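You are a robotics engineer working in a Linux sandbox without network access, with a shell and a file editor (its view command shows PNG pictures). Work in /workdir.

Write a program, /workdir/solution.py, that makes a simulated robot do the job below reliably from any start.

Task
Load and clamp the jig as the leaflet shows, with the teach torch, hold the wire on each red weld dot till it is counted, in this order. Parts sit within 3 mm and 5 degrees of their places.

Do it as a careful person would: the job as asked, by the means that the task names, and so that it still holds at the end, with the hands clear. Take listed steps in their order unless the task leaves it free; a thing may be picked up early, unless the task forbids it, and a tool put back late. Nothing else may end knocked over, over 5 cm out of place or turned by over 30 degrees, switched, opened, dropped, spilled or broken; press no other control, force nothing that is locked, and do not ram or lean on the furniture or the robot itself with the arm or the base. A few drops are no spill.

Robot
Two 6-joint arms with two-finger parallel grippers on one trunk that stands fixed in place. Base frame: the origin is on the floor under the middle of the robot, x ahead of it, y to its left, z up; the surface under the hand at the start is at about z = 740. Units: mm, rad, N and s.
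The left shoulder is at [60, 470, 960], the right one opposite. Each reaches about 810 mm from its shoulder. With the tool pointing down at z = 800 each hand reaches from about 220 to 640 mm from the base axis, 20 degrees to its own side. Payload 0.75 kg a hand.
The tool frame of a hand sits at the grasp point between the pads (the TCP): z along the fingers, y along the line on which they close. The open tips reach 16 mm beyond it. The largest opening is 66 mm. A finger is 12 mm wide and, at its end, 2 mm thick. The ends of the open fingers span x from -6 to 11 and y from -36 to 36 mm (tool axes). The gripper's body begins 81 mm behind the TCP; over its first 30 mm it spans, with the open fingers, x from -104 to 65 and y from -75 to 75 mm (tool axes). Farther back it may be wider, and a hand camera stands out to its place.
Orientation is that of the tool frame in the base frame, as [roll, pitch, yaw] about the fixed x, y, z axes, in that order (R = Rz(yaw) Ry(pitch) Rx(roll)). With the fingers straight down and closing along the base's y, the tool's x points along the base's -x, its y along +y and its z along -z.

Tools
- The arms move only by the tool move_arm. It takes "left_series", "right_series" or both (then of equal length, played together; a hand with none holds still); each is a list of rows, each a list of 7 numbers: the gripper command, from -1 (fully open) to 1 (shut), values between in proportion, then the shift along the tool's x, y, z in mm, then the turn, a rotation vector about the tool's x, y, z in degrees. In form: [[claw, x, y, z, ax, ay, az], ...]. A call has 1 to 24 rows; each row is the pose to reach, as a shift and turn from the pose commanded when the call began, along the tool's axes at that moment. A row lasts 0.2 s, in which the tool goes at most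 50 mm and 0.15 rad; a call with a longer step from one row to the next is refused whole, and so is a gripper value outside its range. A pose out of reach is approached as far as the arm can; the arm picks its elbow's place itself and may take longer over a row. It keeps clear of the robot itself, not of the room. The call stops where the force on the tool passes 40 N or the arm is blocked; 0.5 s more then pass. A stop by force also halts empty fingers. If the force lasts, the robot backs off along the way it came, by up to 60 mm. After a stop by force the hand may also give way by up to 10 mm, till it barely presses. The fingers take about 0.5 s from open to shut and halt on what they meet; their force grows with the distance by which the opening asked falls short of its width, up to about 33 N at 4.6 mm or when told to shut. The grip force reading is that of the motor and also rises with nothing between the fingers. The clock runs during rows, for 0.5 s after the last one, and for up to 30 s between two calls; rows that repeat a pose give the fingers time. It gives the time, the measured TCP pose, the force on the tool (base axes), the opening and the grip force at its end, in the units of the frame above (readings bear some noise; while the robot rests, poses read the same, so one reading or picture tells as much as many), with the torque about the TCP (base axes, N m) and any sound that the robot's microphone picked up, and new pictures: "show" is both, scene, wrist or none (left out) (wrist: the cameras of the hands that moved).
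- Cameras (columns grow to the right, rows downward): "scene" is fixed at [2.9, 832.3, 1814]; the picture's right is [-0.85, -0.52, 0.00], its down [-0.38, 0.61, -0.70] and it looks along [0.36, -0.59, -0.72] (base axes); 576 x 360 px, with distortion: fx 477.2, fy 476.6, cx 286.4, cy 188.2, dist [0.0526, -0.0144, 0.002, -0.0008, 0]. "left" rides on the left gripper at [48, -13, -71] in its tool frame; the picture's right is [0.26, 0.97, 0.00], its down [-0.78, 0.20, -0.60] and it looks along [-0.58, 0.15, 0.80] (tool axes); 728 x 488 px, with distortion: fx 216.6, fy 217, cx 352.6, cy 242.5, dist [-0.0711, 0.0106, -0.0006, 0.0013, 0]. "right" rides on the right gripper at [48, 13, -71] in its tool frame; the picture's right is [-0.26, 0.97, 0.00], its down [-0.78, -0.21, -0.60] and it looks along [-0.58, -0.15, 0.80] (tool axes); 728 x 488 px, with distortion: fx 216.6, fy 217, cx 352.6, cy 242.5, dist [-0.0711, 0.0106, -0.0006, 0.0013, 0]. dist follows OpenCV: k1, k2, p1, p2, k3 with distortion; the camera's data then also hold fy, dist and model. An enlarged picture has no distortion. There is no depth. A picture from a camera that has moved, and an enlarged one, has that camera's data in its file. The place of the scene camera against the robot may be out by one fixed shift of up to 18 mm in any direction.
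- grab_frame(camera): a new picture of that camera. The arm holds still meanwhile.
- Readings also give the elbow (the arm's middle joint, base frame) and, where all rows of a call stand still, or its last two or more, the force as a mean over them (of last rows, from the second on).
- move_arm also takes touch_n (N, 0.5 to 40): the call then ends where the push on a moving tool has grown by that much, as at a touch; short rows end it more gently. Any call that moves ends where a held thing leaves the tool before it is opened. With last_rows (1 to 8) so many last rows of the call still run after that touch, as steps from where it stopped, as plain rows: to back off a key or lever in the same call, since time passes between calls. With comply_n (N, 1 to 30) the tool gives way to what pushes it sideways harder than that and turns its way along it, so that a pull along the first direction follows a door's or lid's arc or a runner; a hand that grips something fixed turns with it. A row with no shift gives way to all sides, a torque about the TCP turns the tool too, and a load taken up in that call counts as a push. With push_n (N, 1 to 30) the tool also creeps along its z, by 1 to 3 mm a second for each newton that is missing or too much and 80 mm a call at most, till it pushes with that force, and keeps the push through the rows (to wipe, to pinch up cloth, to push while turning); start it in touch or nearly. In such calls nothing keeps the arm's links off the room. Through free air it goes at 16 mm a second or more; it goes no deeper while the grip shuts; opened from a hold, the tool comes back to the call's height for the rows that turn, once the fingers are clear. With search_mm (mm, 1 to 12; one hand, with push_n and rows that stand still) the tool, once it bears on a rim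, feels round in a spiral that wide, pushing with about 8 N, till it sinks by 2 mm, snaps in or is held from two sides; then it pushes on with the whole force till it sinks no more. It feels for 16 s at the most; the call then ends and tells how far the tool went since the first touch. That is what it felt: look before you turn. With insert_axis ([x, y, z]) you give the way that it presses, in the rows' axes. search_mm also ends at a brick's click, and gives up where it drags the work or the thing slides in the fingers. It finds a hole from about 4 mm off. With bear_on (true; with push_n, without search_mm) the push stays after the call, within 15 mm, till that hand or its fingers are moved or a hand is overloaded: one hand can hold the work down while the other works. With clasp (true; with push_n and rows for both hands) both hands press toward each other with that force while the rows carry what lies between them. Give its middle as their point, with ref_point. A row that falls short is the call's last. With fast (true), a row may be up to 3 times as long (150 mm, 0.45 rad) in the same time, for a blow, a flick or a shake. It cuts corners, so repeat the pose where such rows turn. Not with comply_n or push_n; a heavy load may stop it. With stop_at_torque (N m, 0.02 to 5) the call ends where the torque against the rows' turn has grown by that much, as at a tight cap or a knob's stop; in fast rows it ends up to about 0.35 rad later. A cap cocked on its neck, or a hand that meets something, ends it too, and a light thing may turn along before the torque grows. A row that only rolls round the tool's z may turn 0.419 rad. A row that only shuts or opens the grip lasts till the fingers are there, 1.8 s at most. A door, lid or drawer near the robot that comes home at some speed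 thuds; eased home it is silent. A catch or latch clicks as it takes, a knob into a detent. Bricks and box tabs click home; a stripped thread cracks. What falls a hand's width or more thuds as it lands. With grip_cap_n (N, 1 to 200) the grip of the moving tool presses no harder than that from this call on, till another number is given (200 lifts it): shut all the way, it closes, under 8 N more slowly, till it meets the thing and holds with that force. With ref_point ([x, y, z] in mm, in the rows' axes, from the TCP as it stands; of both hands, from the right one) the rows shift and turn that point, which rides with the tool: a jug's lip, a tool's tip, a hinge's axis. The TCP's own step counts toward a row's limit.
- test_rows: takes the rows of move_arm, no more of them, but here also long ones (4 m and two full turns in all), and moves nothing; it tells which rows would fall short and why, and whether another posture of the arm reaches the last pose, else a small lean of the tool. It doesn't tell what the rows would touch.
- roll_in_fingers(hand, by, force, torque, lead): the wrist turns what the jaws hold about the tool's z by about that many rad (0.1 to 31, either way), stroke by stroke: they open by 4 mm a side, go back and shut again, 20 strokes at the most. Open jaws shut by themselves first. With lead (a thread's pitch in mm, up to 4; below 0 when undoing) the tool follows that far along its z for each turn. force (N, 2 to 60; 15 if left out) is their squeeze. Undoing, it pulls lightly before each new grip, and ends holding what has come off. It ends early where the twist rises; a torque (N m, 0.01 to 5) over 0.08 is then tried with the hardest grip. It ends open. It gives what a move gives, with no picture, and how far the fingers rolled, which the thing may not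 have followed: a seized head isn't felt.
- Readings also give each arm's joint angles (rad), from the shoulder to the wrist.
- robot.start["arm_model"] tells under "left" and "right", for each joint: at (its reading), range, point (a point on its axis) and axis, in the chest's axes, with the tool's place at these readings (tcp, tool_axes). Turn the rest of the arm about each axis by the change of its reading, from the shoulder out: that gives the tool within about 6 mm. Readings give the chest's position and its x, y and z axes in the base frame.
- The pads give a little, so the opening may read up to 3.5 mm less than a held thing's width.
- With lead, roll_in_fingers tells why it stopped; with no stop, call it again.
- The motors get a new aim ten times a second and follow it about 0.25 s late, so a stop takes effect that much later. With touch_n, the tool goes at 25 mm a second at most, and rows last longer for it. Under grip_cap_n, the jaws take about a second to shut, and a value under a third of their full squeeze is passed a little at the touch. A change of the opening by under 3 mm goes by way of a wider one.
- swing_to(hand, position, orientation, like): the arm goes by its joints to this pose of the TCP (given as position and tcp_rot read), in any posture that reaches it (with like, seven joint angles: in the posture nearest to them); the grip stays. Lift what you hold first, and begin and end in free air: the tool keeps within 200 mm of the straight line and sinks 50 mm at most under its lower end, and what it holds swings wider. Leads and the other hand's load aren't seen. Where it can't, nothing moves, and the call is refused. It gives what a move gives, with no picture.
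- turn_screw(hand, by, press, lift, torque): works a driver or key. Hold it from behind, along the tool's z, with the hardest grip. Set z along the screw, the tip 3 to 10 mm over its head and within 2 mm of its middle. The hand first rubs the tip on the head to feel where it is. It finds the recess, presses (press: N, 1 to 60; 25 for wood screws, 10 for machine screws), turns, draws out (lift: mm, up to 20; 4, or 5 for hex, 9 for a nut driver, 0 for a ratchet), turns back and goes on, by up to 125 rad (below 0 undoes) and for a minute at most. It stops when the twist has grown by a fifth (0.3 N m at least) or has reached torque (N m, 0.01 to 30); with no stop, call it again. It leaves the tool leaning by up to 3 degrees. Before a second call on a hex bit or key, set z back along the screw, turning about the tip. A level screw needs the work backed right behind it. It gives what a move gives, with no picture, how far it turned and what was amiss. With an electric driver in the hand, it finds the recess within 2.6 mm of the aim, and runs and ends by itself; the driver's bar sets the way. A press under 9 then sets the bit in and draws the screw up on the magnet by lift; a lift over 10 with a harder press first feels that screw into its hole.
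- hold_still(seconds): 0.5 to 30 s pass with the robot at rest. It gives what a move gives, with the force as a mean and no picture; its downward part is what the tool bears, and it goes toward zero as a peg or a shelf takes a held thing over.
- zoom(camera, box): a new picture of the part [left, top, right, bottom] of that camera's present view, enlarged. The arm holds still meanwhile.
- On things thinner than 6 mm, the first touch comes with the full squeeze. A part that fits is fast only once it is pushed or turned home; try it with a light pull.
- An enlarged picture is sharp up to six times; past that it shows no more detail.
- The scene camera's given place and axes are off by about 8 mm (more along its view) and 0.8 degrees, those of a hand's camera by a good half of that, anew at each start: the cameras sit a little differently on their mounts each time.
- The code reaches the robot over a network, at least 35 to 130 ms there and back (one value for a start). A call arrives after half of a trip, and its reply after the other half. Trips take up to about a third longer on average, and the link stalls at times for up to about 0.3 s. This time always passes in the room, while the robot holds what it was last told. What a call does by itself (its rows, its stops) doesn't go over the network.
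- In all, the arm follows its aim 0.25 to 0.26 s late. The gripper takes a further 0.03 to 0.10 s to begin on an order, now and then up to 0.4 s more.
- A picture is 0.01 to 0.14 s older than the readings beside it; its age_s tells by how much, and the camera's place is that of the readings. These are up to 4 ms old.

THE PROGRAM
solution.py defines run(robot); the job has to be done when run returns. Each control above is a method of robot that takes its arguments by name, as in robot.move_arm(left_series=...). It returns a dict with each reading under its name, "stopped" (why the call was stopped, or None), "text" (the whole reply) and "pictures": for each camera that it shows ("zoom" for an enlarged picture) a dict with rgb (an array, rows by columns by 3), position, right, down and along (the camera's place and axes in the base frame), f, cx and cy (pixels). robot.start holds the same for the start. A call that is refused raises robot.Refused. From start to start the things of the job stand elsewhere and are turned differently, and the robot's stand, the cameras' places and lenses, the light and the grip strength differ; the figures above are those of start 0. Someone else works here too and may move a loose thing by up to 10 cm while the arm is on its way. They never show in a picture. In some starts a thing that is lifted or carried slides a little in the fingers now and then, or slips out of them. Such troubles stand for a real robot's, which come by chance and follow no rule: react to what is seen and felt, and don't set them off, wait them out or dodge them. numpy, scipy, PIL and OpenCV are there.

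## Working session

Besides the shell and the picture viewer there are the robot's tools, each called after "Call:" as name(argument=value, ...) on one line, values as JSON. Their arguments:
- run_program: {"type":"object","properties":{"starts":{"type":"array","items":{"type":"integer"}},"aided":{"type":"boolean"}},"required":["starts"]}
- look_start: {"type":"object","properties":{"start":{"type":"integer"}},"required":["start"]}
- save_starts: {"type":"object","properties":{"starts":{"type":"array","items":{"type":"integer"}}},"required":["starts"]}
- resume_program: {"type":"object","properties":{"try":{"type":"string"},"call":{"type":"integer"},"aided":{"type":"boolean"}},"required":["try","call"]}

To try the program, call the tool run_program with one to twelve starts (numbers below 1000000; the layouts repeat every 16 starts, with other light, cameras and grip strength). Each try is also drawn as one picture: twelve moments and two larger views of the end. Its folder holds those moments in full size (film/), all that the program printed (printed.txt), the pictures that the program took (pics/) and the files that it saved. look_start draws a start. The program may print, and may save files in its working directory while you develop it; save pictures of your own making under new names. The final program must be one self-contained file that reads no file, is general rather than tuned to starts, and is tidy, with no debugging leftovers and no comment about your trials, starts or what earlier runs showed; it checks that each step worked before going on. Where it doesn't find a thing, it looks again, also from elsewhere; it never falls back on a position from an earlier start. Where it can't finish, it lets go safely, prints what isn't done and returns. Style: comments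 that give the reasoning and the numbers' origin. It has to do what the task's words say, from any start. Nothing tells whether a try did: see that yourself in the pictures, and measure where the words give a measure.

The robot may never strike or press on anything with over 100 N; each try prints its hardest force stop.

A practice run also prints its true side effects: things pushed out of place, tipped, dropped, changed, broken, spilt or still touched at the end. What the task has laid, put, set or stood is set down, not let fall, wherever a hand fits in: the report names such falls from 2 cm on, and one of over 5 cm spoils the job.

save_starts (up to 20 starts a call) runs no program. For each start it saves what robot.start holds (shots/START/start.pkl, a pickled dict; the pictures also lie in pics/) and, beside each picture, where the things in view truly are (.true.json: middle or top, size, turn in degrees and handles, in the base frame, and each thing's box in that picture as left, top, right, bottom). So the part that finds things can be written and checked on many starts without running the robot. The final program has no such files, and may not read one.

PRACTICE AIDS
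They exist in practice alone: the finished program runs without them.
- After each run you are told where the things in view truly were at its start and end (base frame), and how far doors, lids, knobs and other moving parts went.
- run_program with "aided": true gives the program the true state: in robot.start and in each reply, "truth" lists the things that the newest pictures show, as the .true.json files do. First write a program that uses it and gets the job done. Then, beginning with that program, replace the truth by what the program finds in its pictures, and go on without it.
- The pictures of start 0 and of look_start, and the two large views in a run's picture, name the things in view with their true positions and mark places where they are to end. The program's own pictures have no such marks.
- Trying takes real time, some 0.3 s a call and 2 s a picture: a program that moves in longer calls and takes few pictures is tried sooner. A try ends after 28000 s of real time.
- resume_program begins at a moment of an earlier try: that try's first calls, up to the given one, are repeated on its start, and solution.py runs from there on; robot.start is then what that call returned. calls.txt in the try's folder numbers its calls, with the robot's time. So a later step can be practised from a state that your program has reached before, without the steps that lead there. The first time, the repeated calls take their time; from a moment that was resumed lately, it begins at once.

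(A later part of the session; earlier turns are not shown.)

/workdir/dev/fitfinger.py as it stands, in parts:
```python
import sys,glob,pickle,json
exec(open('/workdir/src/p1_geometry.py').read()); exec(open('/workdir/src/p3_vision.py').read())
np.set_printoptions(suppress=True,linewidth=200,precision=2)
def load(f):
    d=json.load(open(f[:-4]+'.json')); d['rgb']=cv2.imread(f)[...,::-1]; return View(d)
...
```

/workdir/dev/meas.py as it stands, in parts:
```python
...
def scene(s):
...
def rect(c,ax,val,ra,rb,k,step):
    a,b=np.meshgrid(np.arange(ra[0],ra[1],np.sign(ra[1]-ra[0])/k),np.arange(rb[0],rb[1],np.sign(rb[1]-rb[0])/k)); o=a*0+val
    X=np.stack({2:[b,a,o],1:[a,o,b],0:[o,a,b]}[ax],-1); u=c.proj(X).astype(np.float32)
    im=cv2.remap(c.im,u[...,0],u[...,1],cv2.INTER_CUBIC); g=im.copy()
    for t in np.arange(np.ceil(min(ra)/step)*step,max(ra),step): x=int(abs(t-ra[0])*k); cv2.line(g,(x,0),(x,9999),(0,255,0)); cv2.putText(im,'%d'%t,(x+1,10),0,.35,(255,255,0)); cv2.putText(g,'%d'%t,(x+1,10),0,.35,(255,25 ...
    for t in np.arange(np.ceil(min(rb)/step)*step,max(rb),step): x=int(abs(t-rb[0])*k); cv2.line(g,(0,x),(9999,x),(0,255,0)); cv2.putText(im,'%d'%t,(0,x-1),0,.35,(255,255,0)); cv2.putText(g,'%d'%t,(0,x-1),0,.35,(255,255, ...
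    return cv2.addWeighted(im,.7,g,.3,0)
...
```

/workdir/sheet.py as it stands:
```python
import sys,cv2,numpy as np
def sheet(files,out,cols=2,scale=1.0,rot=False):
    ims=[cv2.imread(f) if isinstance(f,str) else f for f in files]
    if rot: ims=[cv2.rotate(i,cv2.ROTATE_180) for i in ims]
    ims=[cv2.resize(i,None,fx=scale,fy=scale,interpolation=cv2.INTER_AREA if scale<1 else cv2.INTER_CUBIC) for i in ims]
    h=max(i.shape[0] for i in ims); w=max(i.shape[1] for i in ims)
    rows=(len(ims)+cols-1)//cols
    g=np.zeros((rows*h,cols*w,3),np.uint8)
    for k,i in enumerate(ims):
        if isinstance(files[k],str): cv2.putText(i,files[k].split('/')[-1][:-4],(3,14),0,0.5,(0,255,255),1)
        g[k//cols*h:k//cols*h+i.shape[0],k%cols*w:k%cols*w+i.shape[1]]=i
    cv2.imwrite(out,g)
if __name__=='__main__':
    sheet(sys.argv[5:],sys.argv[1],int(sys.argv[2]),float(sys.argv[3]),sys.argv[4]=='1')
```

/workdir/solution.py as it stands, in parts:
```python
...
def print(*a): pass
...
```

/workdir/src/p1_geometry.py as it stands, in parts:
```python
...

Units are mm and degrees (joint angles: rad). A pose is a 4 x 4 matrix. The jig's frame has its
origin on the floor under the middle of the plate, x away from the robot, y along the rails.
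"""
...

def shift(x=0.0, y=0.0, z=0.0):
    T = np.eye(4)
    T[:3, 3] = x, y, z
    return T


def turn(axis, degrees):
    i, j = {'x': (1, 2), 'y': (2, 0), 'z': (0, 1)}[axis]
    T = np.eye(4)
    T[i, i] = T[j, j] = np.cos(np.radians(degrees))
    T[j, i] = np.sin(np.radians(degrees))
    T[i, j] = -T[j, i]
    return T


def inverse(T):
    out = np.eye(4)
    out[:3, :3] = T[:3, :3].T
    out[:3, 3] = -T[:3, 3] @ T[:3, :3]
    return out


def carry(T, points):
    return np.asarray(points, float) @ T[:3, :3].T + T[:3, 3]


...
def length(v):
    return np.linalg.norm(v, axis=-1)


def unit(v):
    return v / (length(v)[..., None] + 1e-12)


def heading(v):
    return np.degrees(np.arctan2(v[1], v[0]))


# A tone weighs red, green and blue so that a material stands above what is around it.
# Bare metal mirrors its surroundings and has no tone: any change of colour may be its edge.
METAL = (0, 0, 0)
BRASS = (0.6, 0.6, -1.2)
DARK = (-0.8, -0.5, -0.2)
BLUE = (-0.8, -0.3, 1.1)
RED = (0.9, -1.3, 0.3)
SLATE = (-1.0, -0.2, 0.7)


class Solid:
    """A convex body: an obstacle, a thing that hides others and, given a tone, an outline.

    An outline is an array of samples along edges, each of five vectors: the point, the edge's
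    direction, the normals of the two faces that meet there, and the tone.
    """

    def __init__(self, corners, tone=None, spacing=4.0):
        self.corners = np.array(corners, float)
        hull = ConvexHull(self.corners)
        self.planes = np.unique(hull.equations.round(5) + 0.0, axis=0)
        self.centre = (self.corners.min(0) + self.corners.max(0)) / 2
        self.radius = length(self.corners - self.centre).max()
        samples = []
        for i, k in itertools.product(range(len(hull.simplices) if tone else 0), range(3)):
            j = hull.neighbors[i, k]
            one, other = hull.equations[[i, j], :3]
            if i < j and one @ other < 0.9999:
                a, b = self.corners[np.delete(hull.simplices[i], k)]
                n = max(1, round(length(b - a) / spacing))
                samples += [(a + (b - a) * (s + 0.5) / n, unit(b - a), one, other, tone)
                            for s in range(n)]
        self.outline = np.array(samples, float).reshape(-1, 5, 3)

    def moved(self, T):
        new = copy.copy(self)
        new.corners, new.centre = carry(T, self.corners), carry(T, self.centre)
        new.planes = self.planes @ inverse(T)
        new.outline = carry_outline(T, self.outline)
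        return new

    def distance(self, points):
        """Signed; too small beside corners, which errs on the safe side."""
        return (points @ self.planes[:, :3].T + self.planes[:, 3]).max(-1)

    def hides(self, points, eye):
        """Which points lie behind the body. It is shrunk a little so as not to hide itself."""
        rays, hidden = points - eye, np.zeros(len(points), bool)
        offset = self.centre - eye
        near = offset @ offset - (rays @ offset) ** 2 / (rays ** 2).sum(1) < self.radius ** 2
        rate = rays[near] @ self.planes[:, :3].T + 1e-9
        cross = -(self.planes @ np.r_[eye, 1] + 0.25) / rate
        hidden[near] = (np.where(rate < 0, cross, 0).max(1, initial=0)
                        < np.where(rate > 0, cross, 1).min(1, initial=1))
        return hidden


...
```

View /workdir/v/layouts.png

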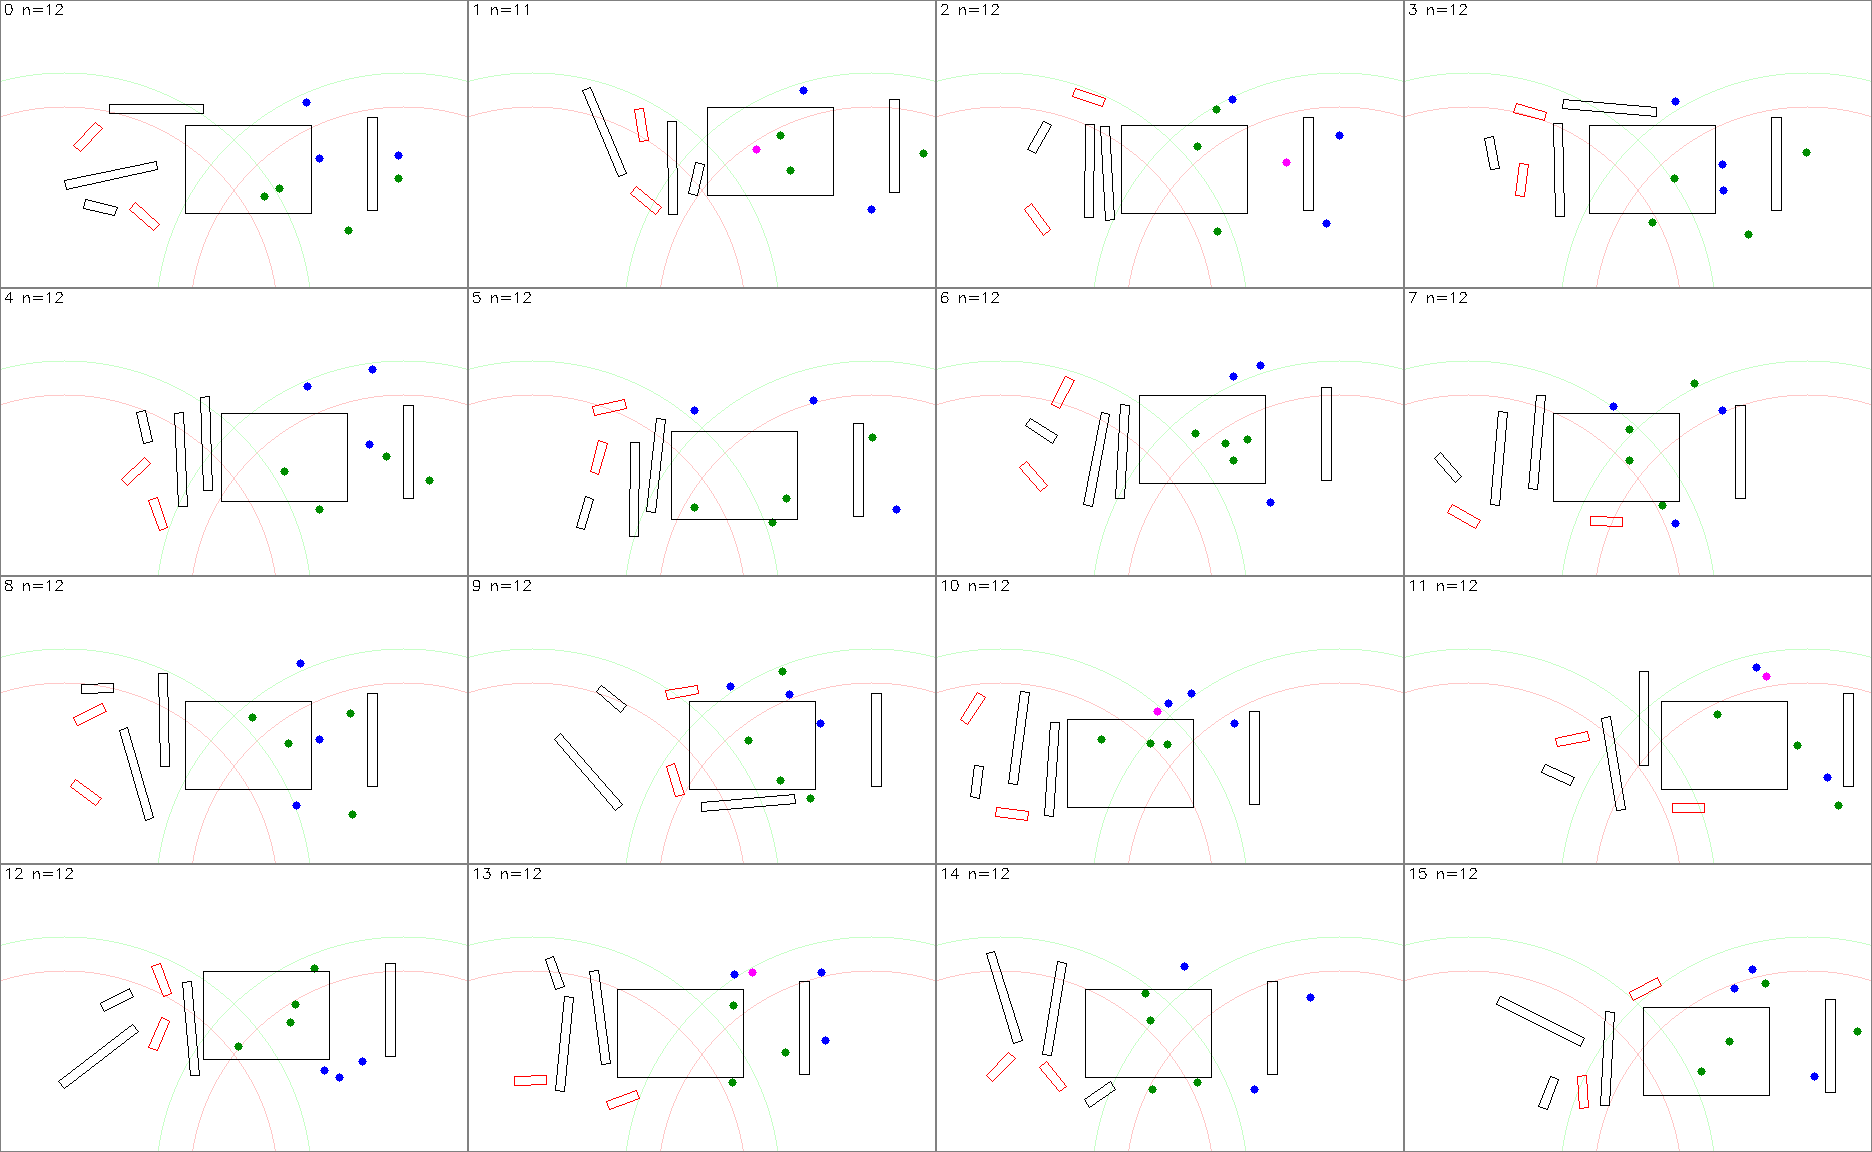

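```bash
cd /workdir && ls runs/005_start27/pics/*.png runs/004_start11/pics/*.png runs/003_start0/pics/*.png | tr '\n' ' ' && cat > /tmp/a.py <<'E'
import sys; sys.path.insert(0,'dev')
from meas import *
P=pickle.load(open('dev/cams.pkl','rb')); f='runs/005_start27/pics/006_zoom.png'; c=Cam(f); c.p,c.R=P[f]
c7,_=scene(7)
sheet([rect(c,1,-42,(-180,-40),(850,745),5,10),rect(c7[2],1,-345,(-130,150),(900,700),2.5,20),cv2.imread('runs/005_start27/pics/011_zoom.png'),cv2.imread('runs/005_start27/pics/006_zoom.png')],'v/a.png',2)
E
python3 /tmp/a.py
```

```text
runs/003_start0/pics/000_left.png runs/003_start0/pics/000_right.png runs/003_start0/pics/000_scene.png runs/003_start0/pics/001_left.png runs/003_start0/pics/001_scene.png runs/003_start0/pics/002_left.png runs/003_start0/pics/002_scene.png runs/003_start0/pics/003_zoom.png runs/003_start0/pics/004_zoom.png runs/003_start0/pics/005_zoom.png runs/003_start0/pics/006_zoom.png runs/003_start0/pics/007_zoom.png runs/003_start0/pics/008_left.png runs/003_start0/pics/008_scene.png runs/003_start0/pics/009_left.png runs/003_start0/pics/009_scene.png runs/003_start0/pics/010_right.png runs/003_start0/pics/010_scene.png runs/004_start11/pics/000_left.png runs/004_start11/pics/000_right.png runs/004_start11/pics/000_scene.png runs/004_start11/pics/003_right.png runs/004_start11/pics/005_zoom.png runs/004_start11/pics/006_right.png runs/004_start11/pics/007_zoom.png runs/004_start11/pics/008_zoom.png runs/004_start11/pics/009_zoom.png runs/004_start11/pics/010_right.png runs/004_start11/pics/012_zoom.png runs/004_start11/pics/013_zoom.png runs/004_start11/pics/014_zoom.png runs/004_start11/pics/017_right.png runs/004_start11/pics/018_zoom.png runs/004_start11/pics/019_zoom.png runs/004_start11/pics/020_zoom.png runs/004_start11/pics/021_right.png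 runs/004_start11/pics/022_zoom.png runs/004_start11/pics/023_zoom.png runs/004_start11/pics/024_zoom.png runs/004_start11/pics/025_right.png runs/004_start11/pics/026_zoom.png runs/004_start11/pics/029_right.png runs/004_start11/pics/030_zoom.png runs/004_start11/pics/031_zoom.png runs/004_start11/pics/032_right.png runs/004_start11/pics/033_zoom.png runs/004_start11/pics/034_right.png runs/004_start11/pics/036_zoom.png runs/005_start27/pics/000_left.png runs/005_start27/pics/000_right.png runs/005_start27/pics/000_scene.png runs/005_start27/pics/005_right.png runs/005_start27/pics/006_zoom.png runs/005_start27/pics/007_zoom.png runs/005_start27/pics/010_right.png runs/005_start27/pics/011_zoom.png runs/005_start27/pics/012_zoom.png runs/005_start27/pics/013_right.png runs/005_start27/pics/015_right.png runs/005_start27/pics/020_zoom.png runs/005_start27/pics/022_zoom.png runs/005_start27/pics/023_zoom.png 
```

View /workdir/v/a.png

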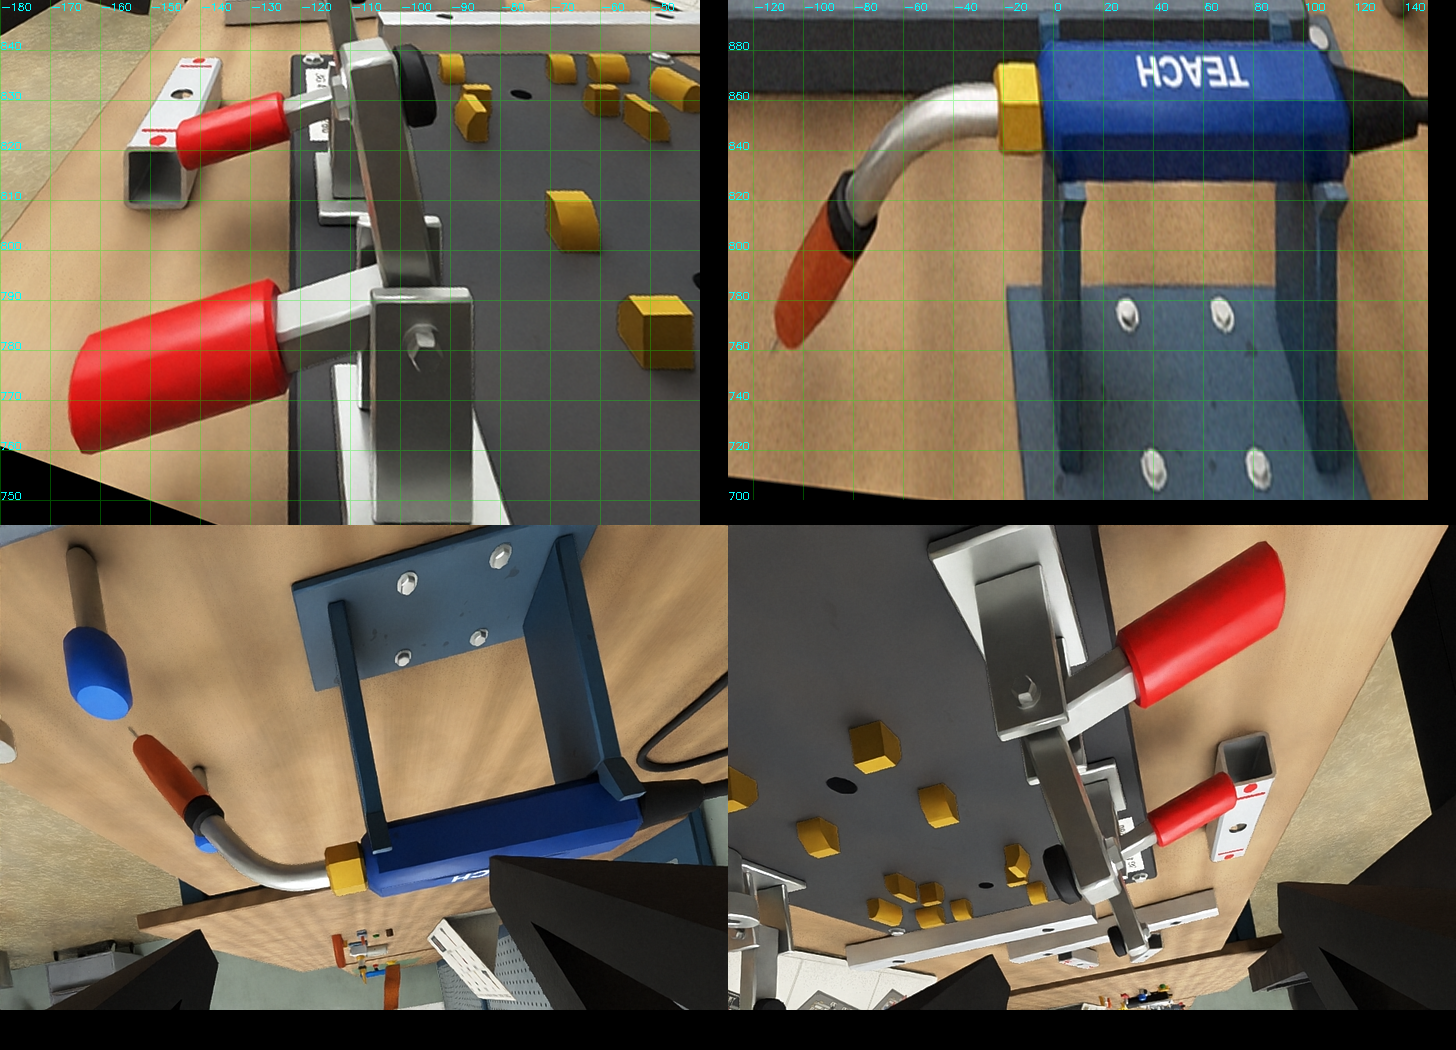

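```bash
cd /workdir && python3 - <<'E'
import re
s=open('src/p1_geometry.py').read()
a=s.index('def shift('); b=s.index('def carry(T, points)')
s=s[:a]+'''def shift(x=0.0, y=0.0, z=0.0):
    """A pose, or an array of poses for arrays of numbers; so with turn."""
    T = np.zeros(np.broadcast(x, y, z).shape + (4, 4)) + np.eye(4)
    T[..., 0, 3], T[..., 1, 3], T[..., 2, 3] = x, y, z
    return T


def turn(axis, degrees):
    i, j = {'x': (1, 2), 'y': (2, 0), 'z': (0, 1)}[axis]
    T = np.zeros(np.shape(degrees) + (4, 4)) + np.eye(4)
    T[..., i, i] = T[..., j, j] = np.cos(np.radians(degrees))
    T[..., j, i] = np.sin(np.radians(degrees))
    T[..., i, j] = -T[..., j, i]
    return T


inverse = np.linalg.inv


'''+s[b:]
s=s.replace("Units are mm and degrees (joint angles: rad). A pose is a 4 x 4 matrix. The jig's frame has its\norigin on the floor under the middle of the plate, x away from the robot, y along the rails.","Units are mm and degrees. A pose is a 4 x 4 matrix. The jig's frame has its origin on the floor\nunder the middle of the plate, x away from the robot, y along the rails.")
s=s.replace('''def heading(v):
    return np.degrees(np.arctan2(v[1], v[0]))
''','''def heading(v):
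    return np.degrees(np.arctan2(v[..., 1], v[..., 0]))


def tilt(v):
    """The angle of a unit vector from straight up."""
    return np.degrees(np.arccos(np.clip(v[..., 2], -1, 1)))


def combinations(*values):
    """One array for each list of values, which together run through all their combinations."""
    return np.array(list(itertools.product(*values)), float).T
''')
s=s.replace("SLATE = (-1.0, -0.2, 0.7)\n","SLATE = (-1.0, -0.2, 0.7)\nPALE = (-0.2, 0.3, 0.9)\n")
a=s.index('class Solid:')
s=s[:a]+'''class Solid:
    """A convex body: an obstacle, a thing that hides others and, given a tone, an outline.

    An outline is an array of samples along edges, each of five vectors: the point, the edge's
    direction, the normals of the two faces that meet there, and the tone.
    """

    def __init__(self, corners, tone=None, spacing=5.0):
        corners = np.array(corners, float)
        hull = ConvexHull(corners)
        self.planes = np.unique(hull.equations.round(5) + 0.0, axis=0)
        samples = []
        for i, k in itertools.product(range(len(hull.simplices)), range(3)):
            j = hull.neighbors[i, k]
            one, other = hull.equations[[i, j], :3]
            if i < j and one @ other < 0.9999:
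                a, b = corners[np.delete(hull.simplices[i], k)]
                n = max(1, round(length(b - a) / spacing))
                samples += [(a + (b - a) * (s + 0.5) / n, unit(b - a), one, other, tone or METAL)
                            for s in range(n)]
        samples = np.array(samples, float)
        self.outline = samples if tone else samples[:0]
        points = np.r_[corners, samples[:, 0]]
        self.points = points[np.unique(points // (0.8 * spacing), axis=0, return_index=True)[1]]
        self.low, self.high = corners.min(0), corners.max(0)

    def moved(self, T):
        new = copy.copy(self)
        new.points, new.planes = carry(T, self.points), self.planes @ inverse(T)
        new.low, new.high = new.points.min(0), new.points.max(0)
        if len(self.outline):
            new.outline = carry_outline(T, self.outline)
        return new

    def distance(self, points):
        """Signed; too small beside corners, which errs on the safe side."""
        return (points @ self.planes[:, :3].T + self.planes[:, 3]).max(-1)

    def hides(self, points, eye):
        """Which points lie behind the body. It is shrunk a little so as not to hide itself."""
        rays, hidden = points - eye, np.zeros(len(points), bool)
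        offset, radius = (self.low + self.high) / 2 - eye, length(self.high - self.low) / 2
        near = offset @ offset - (rays @ offset) ** 2 / (rays ** 2).sum(1) < radius ** 2
        rate = rays[near] @ self.planes[:, :3].T + 1e-9
        cross = -(self.planes @ np.r_[eye, 1] + 0.25) / rate
        hidden[near] = (np.where(rate < 0, cross, 0).max(1, initial=0)
                        < np.where(rate > 0, cross, 1).min(1, initial=1))
        return hidden


def moved(solids, T):
    return [solid.moved(T) for solid in solids]


def clearance(ones, others, enough=20.0):
    """The least gap between two sets of solids, or `enough` if it is wider."""
    lows, highs = np.array([[s.low, s.high] for s in others]).reshape(-1, 2, 3).transpose(1, 0, 2)
    for one in ones:
        for i in np.flatnonzero(np.maximum(lows - one.high, one.low - highs).max(1) < max(enough, 0)):
            enough = min(enough, one.distance(others[i].points).min(),
                         others[i].distance(one.points).min())
    return enough


def carry_outline(T, outline):
    out = outline.copy()
    out[:, :4] = outline[:, :4] @ T[:3, :3].T
    out[:, 0] += T[:3, 3]
    return out


def outline_of(solids, marks=()):
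    return np.concatenate([solid.outline for solid in solids] + list(marks))


def box(xs, ys, zs, tone=None, spacing=5.0):
    return Solid(combinations(xs, ys, zs).T, tone, spacing)


def circle(n):
    angles = np.arange(n) * 2 * np.pi / n
    return np.c_[np.cos(angles), np.sin(angles), np.zeros(n)]


def turned(profile, tone=None):
    """A body of revolution about z, from (radius, z) pairs."""
    return Solid(np.concatenate([circle(20) * r + (0, 0, z) for r, z in profile]), tone, 2.5)


def mark(points, outward, tone):
    """The outline of a patch in a level face. Both normals point up and a hair outward."""
    outward = points * 0 + outward
    up = outward * 0.01 + (0, 0, 1)
    return np.stack([points, np.cross((0, 0, 1), outward), up, up, points * 0 + tone], 1)


def ring(centre, radius, tone):
    outward = circle(max(16, int(3 * radius)))
    return mark(outward * radius + centre, outward, tone)
'''
open('src/p1_geometry.py','w').write(s)
E
cat > src/p2_models.py <<'E'


# ------------------------------------------------------------------ the bench and its parts
# All sizes were measured from calibrated close-up pictures.

TABLE, PLATE, FRAME = 740.0, 756.0, 781.0  # heights of the bench, the plate and the loaded frame
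QUADRANTS = [(-1, 1), (-1, -1), (1, 1), (1, -1)]


def brass_stop(across_y, face, behind, middle, span, quadrant):
    """A stop 0.6 mm off a part's side, whose upper 8 mm slope back by 4 mm to lead the part in."""
    profile = [(0, 0), (0, 5.5), (4.1, 13.6), (8.8, 13.6), (8.8, 0)]
    corners = np.array([(face + behind * depth, middle + end * span / 2, PLATE + height)
                        for depth, height in profile for end in (-1, 1)])
    return Solid(corners[:, [1, 0, 2] if across_y else [0, 1, 2]] * (*quadrant, 1), BRASS)


STOPS = [brass_stop(*stop, quadrant) for quadrant in QUADRANTS for stop in [
    (False, 70.6, 1, 110, 22), (False, 44.4, -1, 82, 16), (True, 130.6, 1, 57.5, 18),
    (True, 130.6, 1, 31, 12), (True, 104.4, -1, 31, 12), (True, 13.1, 1, 31, 12)]]
BENCH_TOP = box((-215, 450), (-700, 700), (700, TABLE), spacing=200)
JIG_PLATE = box((-121.1, 121.1), (-174, 174), (TABLE, PLATE), DARK, 8)
FIXED = [BENCH_TOP, JIG_PLATE] + STOPS + [
    box((-164, 144), (-252, -217), (TABLE, 780), SLATE, 8),  # the empty peg rack
    *[box((x * 85, x * 111.2), (y * 24.6, y * 59.4), (PLATE, 761.5), PALE) for x, y in QUADRANTS],
    *[box((x * 88, x * 108), (y * 31, y * 53), (761.5, 800)) for x, y in QUADRANTS],  # clamp cheeks
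    box((-15, 115), (-375, -315), (TABLE, 745)),  # the torch's rest, and its two forks
    *[box((x - 4, x + 4), (-373, -317), (745, 862)) for x in (5, 100)],
    box((270, 370), (-235, -65), (TABLE, 875), spacing=15),  # the teach unit
    Solid([(x, y, z) for x, z in ((215, TABLE), (300, 1010), (415, 1010), (415, TABLE))
           for y in (65, 495)], spacing=15)]  # the leaflet
JIG_OUTLINE = outline_of(FIXED, [
    *[ring((45 * k - 10, -234.5, 780), 6, DARK) for k in range(-3, 4)],
    *[ring((0, y, PLATE), 5, DARK) for y in (-117.5, 0, 117.5)],
    *[ring((x * 107.9, y * 161.8, PLATE + 1), 6.4, PALE) for x, y in QUADRANTS]])


class Kind:
    """The shape of a movable thing, and its width between the fingers."""

    def __init__(self, name, width, solids, marks=()):
        self.name, self.width, self.solids = name, width, solids
        self.outline = outline_of(solids, marks)
        self.points = np.concatenate([solid.points for solid in solids])
        self.low, self.high = self.points.min(0), self.points.max(0)


def bar_kind(name, half, marks):
    """A 25 mm square tube. Its frame lies at its middle, x along it, z through its holes."""
    section = [(a * y, b * z) for y, z in ((12.5, 11.2), (11.2, 12.5)) for a, b in QUADRANTS]
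    body = Solid([(x, y, z) for x in (-half, half) for y, z in section], METAL, 3)
    along, across = np.arange(2 - half, half, 3), np.arange(-9, 10, 3)
    top = [mark(combinations(along, [side * 11.6], [12.5]).T, (0, side, 0), PALE) for side in (-1, 1)]
    top += [mark(combinations([end * half], across, [12.5]).T, (end, 0, 0), PALE) for end in (-1, 1)]
    return Kind(name, 25, [body], marks + top)


RAIL = bar_kind('rail', 130, [ring((x, 0, 12.5), 6.5, DARK) for x in (-82, 82)])
PLAIN = bar_kind('plain tube', 44.5, [ring((0, 0, 12.5), 5.5, DARK)])
MARKED = bar_kind('marked tube', 44.5, [ring((0, 0, 12.5), 5.5, DARK)]
                  + [ring((x, 0, 12.5), 3.5, RED) for x in (-40.5, 40.5)])
# A peg's frame lies under its head, z up its axis.
PIN = Kind('pin', 20, [turned([(10, 0), (10, 19.5), (7.5, 22)], BLUE),
                       turned([(5, -36), (5, 0)], METAL)])
BUSH = Kind('bush', 20, [turned([(10, 0), (10, 14)], METAL), turned([(6, -22), (6, 0)], METAL)],
            [ring((0, 0, 14), 9.8, PALE), ring((0, 0, 14), 3.75, DARK)])
BARS, PEGS = (RAIL, PLAIN, MARKED), (PIN, BUSH)

# A clamp's lever is one rigid L. Its frame lies at the pivot: x along the bar, z up the handle.
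LEVER = Kind('clamp', 17, [
    turned([(8.5, 26), (8.5, 66)], RED).moved(shift(x=-6)), box((-10, -2), (-4, 4), (0, 26)),
    box((-6, 46), (-4, 4), (-5, 6)), turned([(8.5, -11), (8.5, -5)]).moved(shift(x=40.5))])
LEVER_OPEN = 100


def lever_pose(quadrant, angle):
    x, y = quadrant
    return shift(98 * x, 42 * y, 792) @ turn('z', 90 + 90 * x) @ turn('y', -angle)


# The torch's frame lies in its handle, x toward the cable. The wire's z points back up the nozzle.
TORCH_AT_REST = shift(40, -345, 858)
WIRE = shift(-153.5, 0, -99) @ turn('y', 30)
TORCH = Kind('torch', 28, [
    Solid([(x, a * y, b * z) for x in (-45, 75) for y, z in ((14, 10), (9, 15))
           for a, b in QUADRANTS], BLUE, 3),
    turned([(14, -61), (14, -45)], BRASS).moved(turn('y', 90)),
    turned([(13, 75), (7, 103.5)], DARK).moved(turn('y', 90)),
    turned([(6, 7), (9, 25), (9, 55)], RED).moved(WIRE),
    Solid([(x, y, z) for y in (-8, 8) for x, z in (
        (-61, 8), (-61, -8), (-88, 5), (-112, -12), (-134, -47), (-118, -56))])])


class Thing:
    """A movable thing where it is believed to be. `done` marks one that sits in its place."""

    def __init__(self, kind, pose):
        self.kind, self.done = kind, False
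        self.put(pose)

    def put(self, pose):
        self.pose, self.place = pose, pose[:3, 3]
        self.solids = moved(self.kind.solids, pose)


# The hand, in the tool's frame. A finger's y counts from half the opening.
FINGER_TIPS = np.array([3.5, 0, 16])
FINGER = Solid([(x, y, z) for z, xs, ys in [
    (16.3, (-1.5, 8.4), (0, 1.8)), (-25, (-16, 17), (4, 19.6)), (-55, (-26, 32), (5, 26)),
    (-81, (-26, 30), (5, 26))] for x in xs for y in ys])
FINGER_END = Solid([(x, y, z) for z, xs, ys in [
    (16.8, (-1.5, 8.44), (0.08, 1.84)), (-25, (-15.95, 16.95), (3.96, 19.63))]
    for x in xs for y in ys], DARK, 1.5)
HAND_BODY = [box((-22, 22), (-77, 77), (-111, -81), spacing=10),  # the fingers' slide
             box((-32, 32), (-32, 32), (-235, -111), spacing=15),
             box((-112, -32), (-25, 25), (-135, -88), spacing=10),  # a bracket
             box((22, 68), (-26, 26), (-110, -73), spacing=10)]  # the camera


def finger_pair(finger, opening):
    return [finger.moved(np.diag([1, side, 1, 1]) @ shift(y=opening / 2)) for side in (-1, 1)]


def hand_solids(opening):
    return finger_pair(FINGER, opening) + HAND_BODY
E
python3 - <<'E'
import pickle
d=pickle.load(open('/workdir/shots/0/start.pkl','rb'))
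print(d.keys()); print({k:(v if k!='rgb' else v.shape) for k,v in d['pictures']['left'].items()})
print([ (j['range']) for j in d['arm_model']['left']['joints']] if 'joints' in d['arm_model']['left'] else d['arm_model']['left'])
for s in range(16):
    d=pickle.load(open(f'/workdir/shots/{s}/start.pkl','rb')); print(s,d['left_position'],d['right_position'],[round(x) for x in d['pictures']['scene']['position']])
E
python3 sheet.py v/a.png 4 0.8 0 shots/{0,1,2,3,4,5,6,7,8,9,10,11,12,13,14,15}/pics/000_scene.png
```

```text
dict_keys(['stopped', 'text', 'time', 'left_position', 'left_tcp_rot', 'left_contact_force', 'left_wrist_torque', 'left_opening', 'left_grasp_force', 'left_joint angles', 'left_elbow', 'right_position', 'right_tcp_rot', 'right_contact_force', 'right_wrist_torque', 'right_opening', 'right_grasp_force', 'right_joint angles', 'right_elbow', 'chest position', 'chest axes', 'pictures', 'arm_model'])
{'position': array([ 238.2,   37.2, 1124.5]), 'right': array([-0.2561,  0.9666,  0.0122]), 'down': array([0.7776, 0.1985, 0.5966]), 'along': array([ 0.5743,  0.1623, -0.8024]), 'f': 216.6, 'cx': 352.6, 'cy': 242.5, 'fy': 217.0, 'dist': array([-0.0711,  0.0106, -0.0006,  0.0013,  0.    ]), 'model': 'radial', 'age_s': 0.043, 'rgb': (488, 728, 3)}
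{'at': [1.07704, 0.44296, 0.0, 0.97197, 0.00017, 1.73922, 1.076], 'range': [[-3.05433, 3.05433], [-1.81514, 1.22173], [0.0, 0.0], [0.03491, 3.10669], [-3.05433, 3.05433], [-1.8326, 2.19911], [-3.05433, 3.05433]], 'point': [[60.0, 470.0, -48.0], [60.0, 470.0, 0.0], [60.0, 470.0, 0.0], [146.4, 309.4, 245.5], [240.1, 135.4, 276.6], [286.9, 48.4, 292.1], [286.3, 49.6, 187.4]], 'axis': [[0.0, 0.0, -1.0], [0.8806, 0.4739, 0.0], [0.0, 0.0, 0.0], [0.8806, 0.4739, 0.0], [-0.4682, 0.8699, -0.1552], [0.8806, 0.4739, -0.0002], [0.0061, -0.0109, 0.9999]], 'slides': [False, False, False, False, False, False, False], 'tcp': [285.8, 50.6, 92.4], 'tool_axes': [[-1.0, 0.0003, 0.0053], [0.0003, 0.9999, 0.0109], [-0.0053, 0.0109, -0.9999]]}
0 [286.0, 50.7, 1052.4] [320.6, -317.9, 1099.8] [3, 832, 1814]
1 [287.9, -31.5, 972.6] [311.2, -318.7, 1001.9] [-4, 706, 1816]
2 [284.6, 55.8, 1050.3] [392.3, -292.0, 1005.6] [154, 710, 1380]
3 [337.0, 107.2, 974.0] [259.9, -128.7, 1098.5] [145, -583, 1573]
4 [354.0, 0.4, 972.9] [370.4, -394.5, 1018.1] [-146, -831, 2280]
5 [289.8, 20.5, 1045.7] [427.5, -286.7, 1003.3] [208, 9, 1853]
6 [346.7, 69.2, 973.4] [423.9, -326.4, 1006.9] [192, 688, 1483]
7 [318.6, 155.2, 1051.6] [340.1, -98.2, 1036.8] [394, -683, 1396]
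8 [349.0, 55.6, 974.3] [309.3, -173.2, 1099.0] [301, 696, 1551]
9 [353.8, 12.6, 973.0] [308.6, -282.3, 1095.2] [83, -795, 1407]
10 [346.8, 234.4, 1090.4] [272.1, -100.9, 1068.6] [18, 837, 1380]
11 [287.8, -32.7, 973.0] [285.5, -430.9, 1028.9] [55, -933, 1383]
12 [345.5, 77.6, 973.6] [340.0, -329.4, 1041.6] [277, 1066, 1666]
13 [327.1, 135.7, 994.7] [354.2, -222.3, 1058.1] [-41, 1058, 1543]
14 [267.7, 112.6, 1063.7] [405.2, -192.7, 974.6] [189, -452, 1688]
15 [288.8, -18.6, 972.5] [381.8, -436.2, 1071.2] [-69, -1471, 1899]
```

View /workdir/v/a.png

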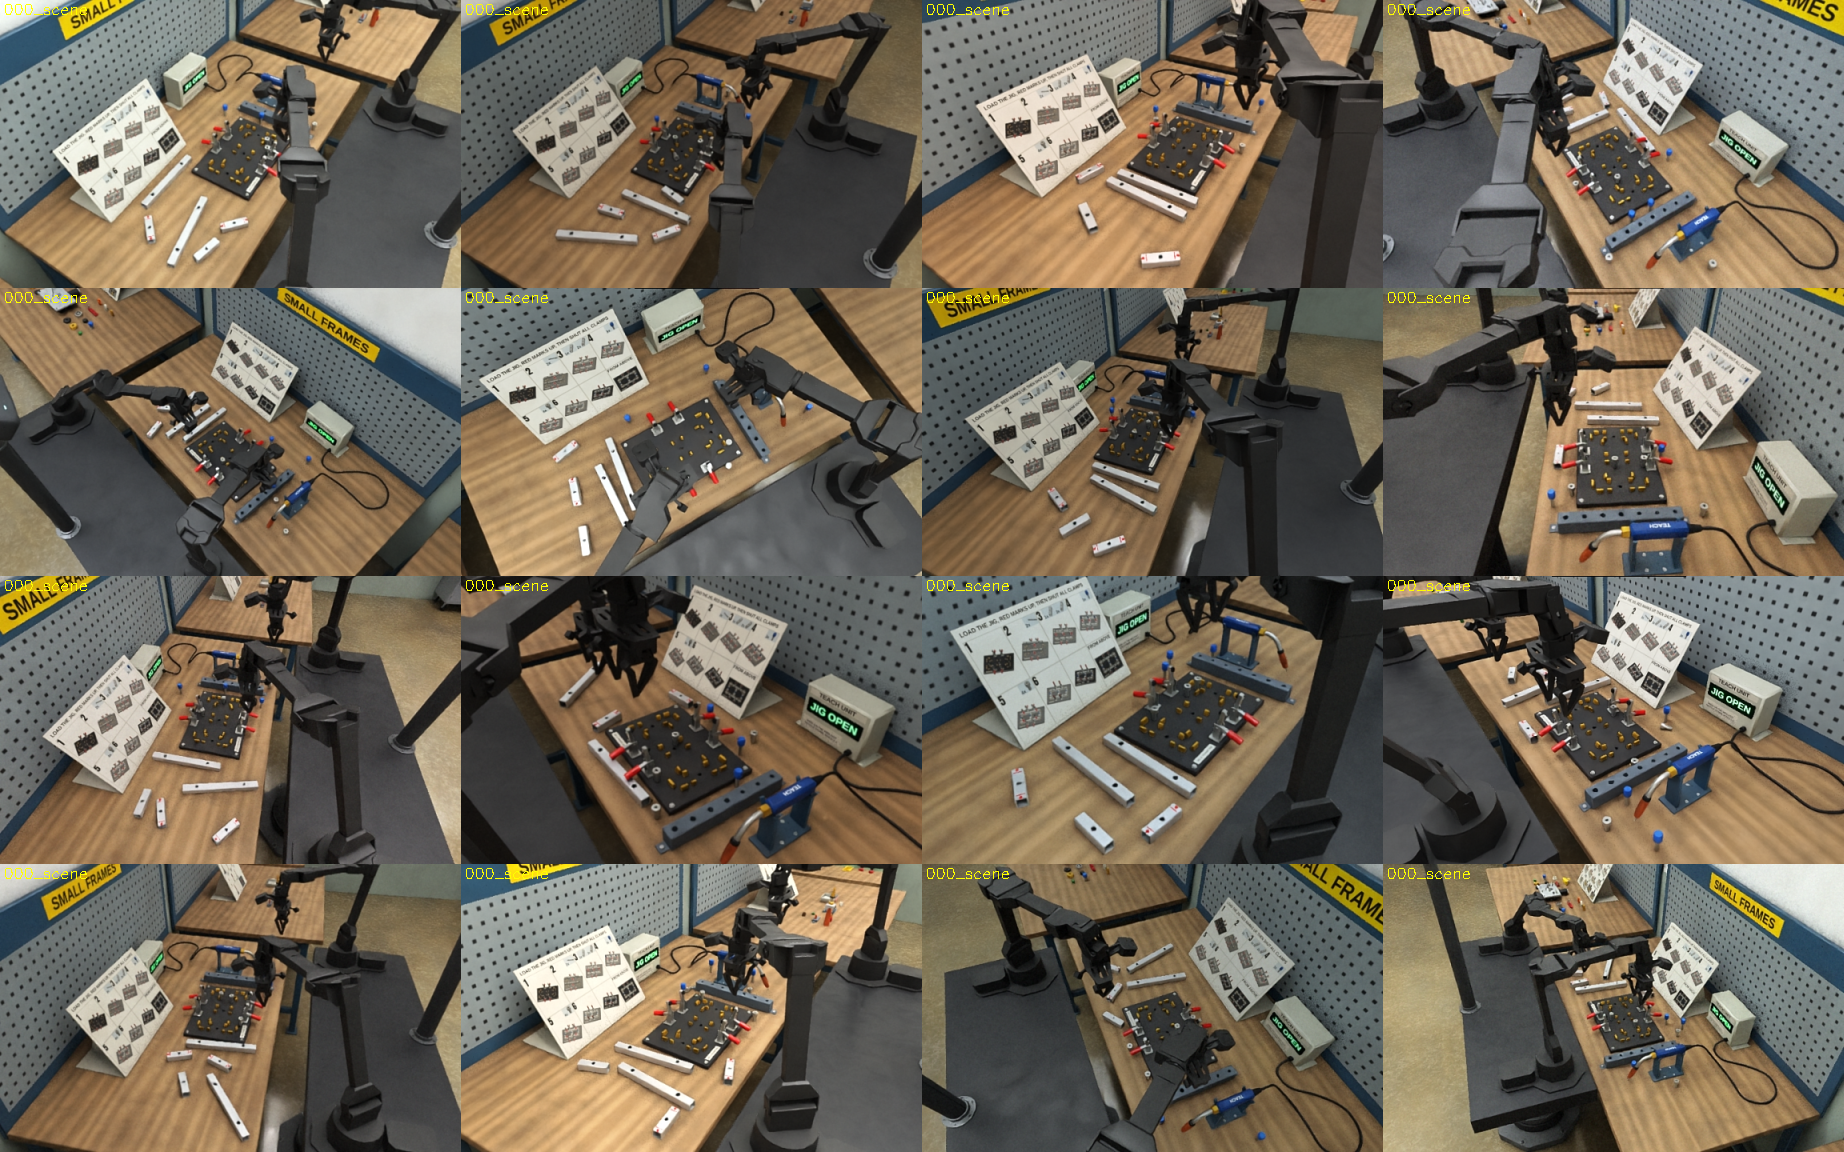

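```bash
cd /workdir && PYTHONPATH=dev timeout 550 python3 dev/fitarm.py
```

```text
Traceback (most recent call last):
  File "/workdir/dev/fitarm.py", line 1, in <module>
    from fitfinger import *
  File "/workdir/dev/fitfinger.py", line 2, in <module>
    exec(open('/workdir/src/p1_geometry.py').read()); exec(open('/workdir/src/p3_vision.py').read())
    ~~~~^^^^^^^^^^^^^^^^^^^^^^^^^^^^^^^^^^^^^^^^^^^^
  File "<string>", line 16, in <module>
ModuleNotFoundError: No module named 'cv2'
```

```bash
cd /workdir && timeout 550 python3 dev/fitarm.py
```

```text
cost 757.0 rms [0.814 0.871 1.049 0.185 0.173 0.1  ] mad [0.7   0.613 0.731 0.159 0.151 0.08 ]
cost 659.0 rms [0.75  0.868 0.76  0.177 0.187 0.096] mad [0.528 0.689 0.582 0.144 0.151 0.081]
base [ 0.  0. -0. -0.  0.  0.] [0. 0. 0. 0. 0. 0.]
off [ 0.169  0.427 -1.056 -0.338  1.111 -0.768] [0.814 0.498 0.781 1.931 0.997 3.448]
flex [ 0.    -0.049  0.216 -0.173  0.033 -0.773] [0.    0.033 0.197 0.304 0.478 1.447]
lash [-0.  0. -0.  0.  0.  0.] [0. 0. 0. 0. 0. 0.]
mount [ 0.54   0.07   0.838  0.084 -0.007 -0.06 ] [0.434 0.602 0.938 0.096 0.116 0.071]
gain [-0. -0. -0.  0.  0. -0.] [0. 0. 0. 0. 0. 0.]
cost 624.0 rms [0.735 0.812 0.756 0.172 0.178 0.102] mad [0.556 0.611 0.513 0.135 0.146 0.086]
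base [ 0.  0. -0. -0.  0.  0.] [0. 0. 0. 0. 0. 0.]
off [ 0.178  0.442 -0.986 -0.356  1.117 -0.755] [0.816 0.514 0.828 1.943 1.011 3.453]
flex [-0.    -0.049  0.193 -0.27  -0.084 -0.434] [0.    0.033 0.215 0.395 0.448 1.733]
lash [-0.018  0.008 -0.    -0.012 -0.006 -0.009] [0.031 0.027 0.031 0.046 0.07  0.05 ]
mount [ 0.533  0.089  0.697  0.094 -0.004 -0.057] [0.473 0.575 0.832 0.099 0.114 0.072]
gain [-0. -0. -0.  0. -0. -0.] [0. 0. 0. 0. 0. 0.]
cost 248.0 rms [0.376 0.479 0.45  0.123 0.101 0.057] mad [0.302 0.362 0.331 0.086 0.089 0.057]
base [ 4.248  0.832 -3.44  -0.018  0.04   0.   ] [3.211 1.248 1.555 0.225 0.365 0.   ]
off [ 0.013 -0.632  0.585 -0.18   1.243 -0.809] [0.592 1.645 0.602 1.834 0.96  2.877]
flex [ 0.     0.031 -0.1    0.264 -0.152 -1.338] [0.    0.237 0.221 0.645 0.426 1.649]
lash [ 0.    -0.015  0.003 -0.003  0.014  0.008] [0.014 0.017 0.026 0.032 0.048 0.037]
mount [ 0.085  0.82  -0.435  0.023  0.097 -0.074] [0.448 0.571 0.791 0.12  0.279 0.322]
gain [ 0.073 -0.339 -0.287  0.156 -0.127 -0.011] [0.09  1.303 0.141 0.199 0.134 0.045]
```

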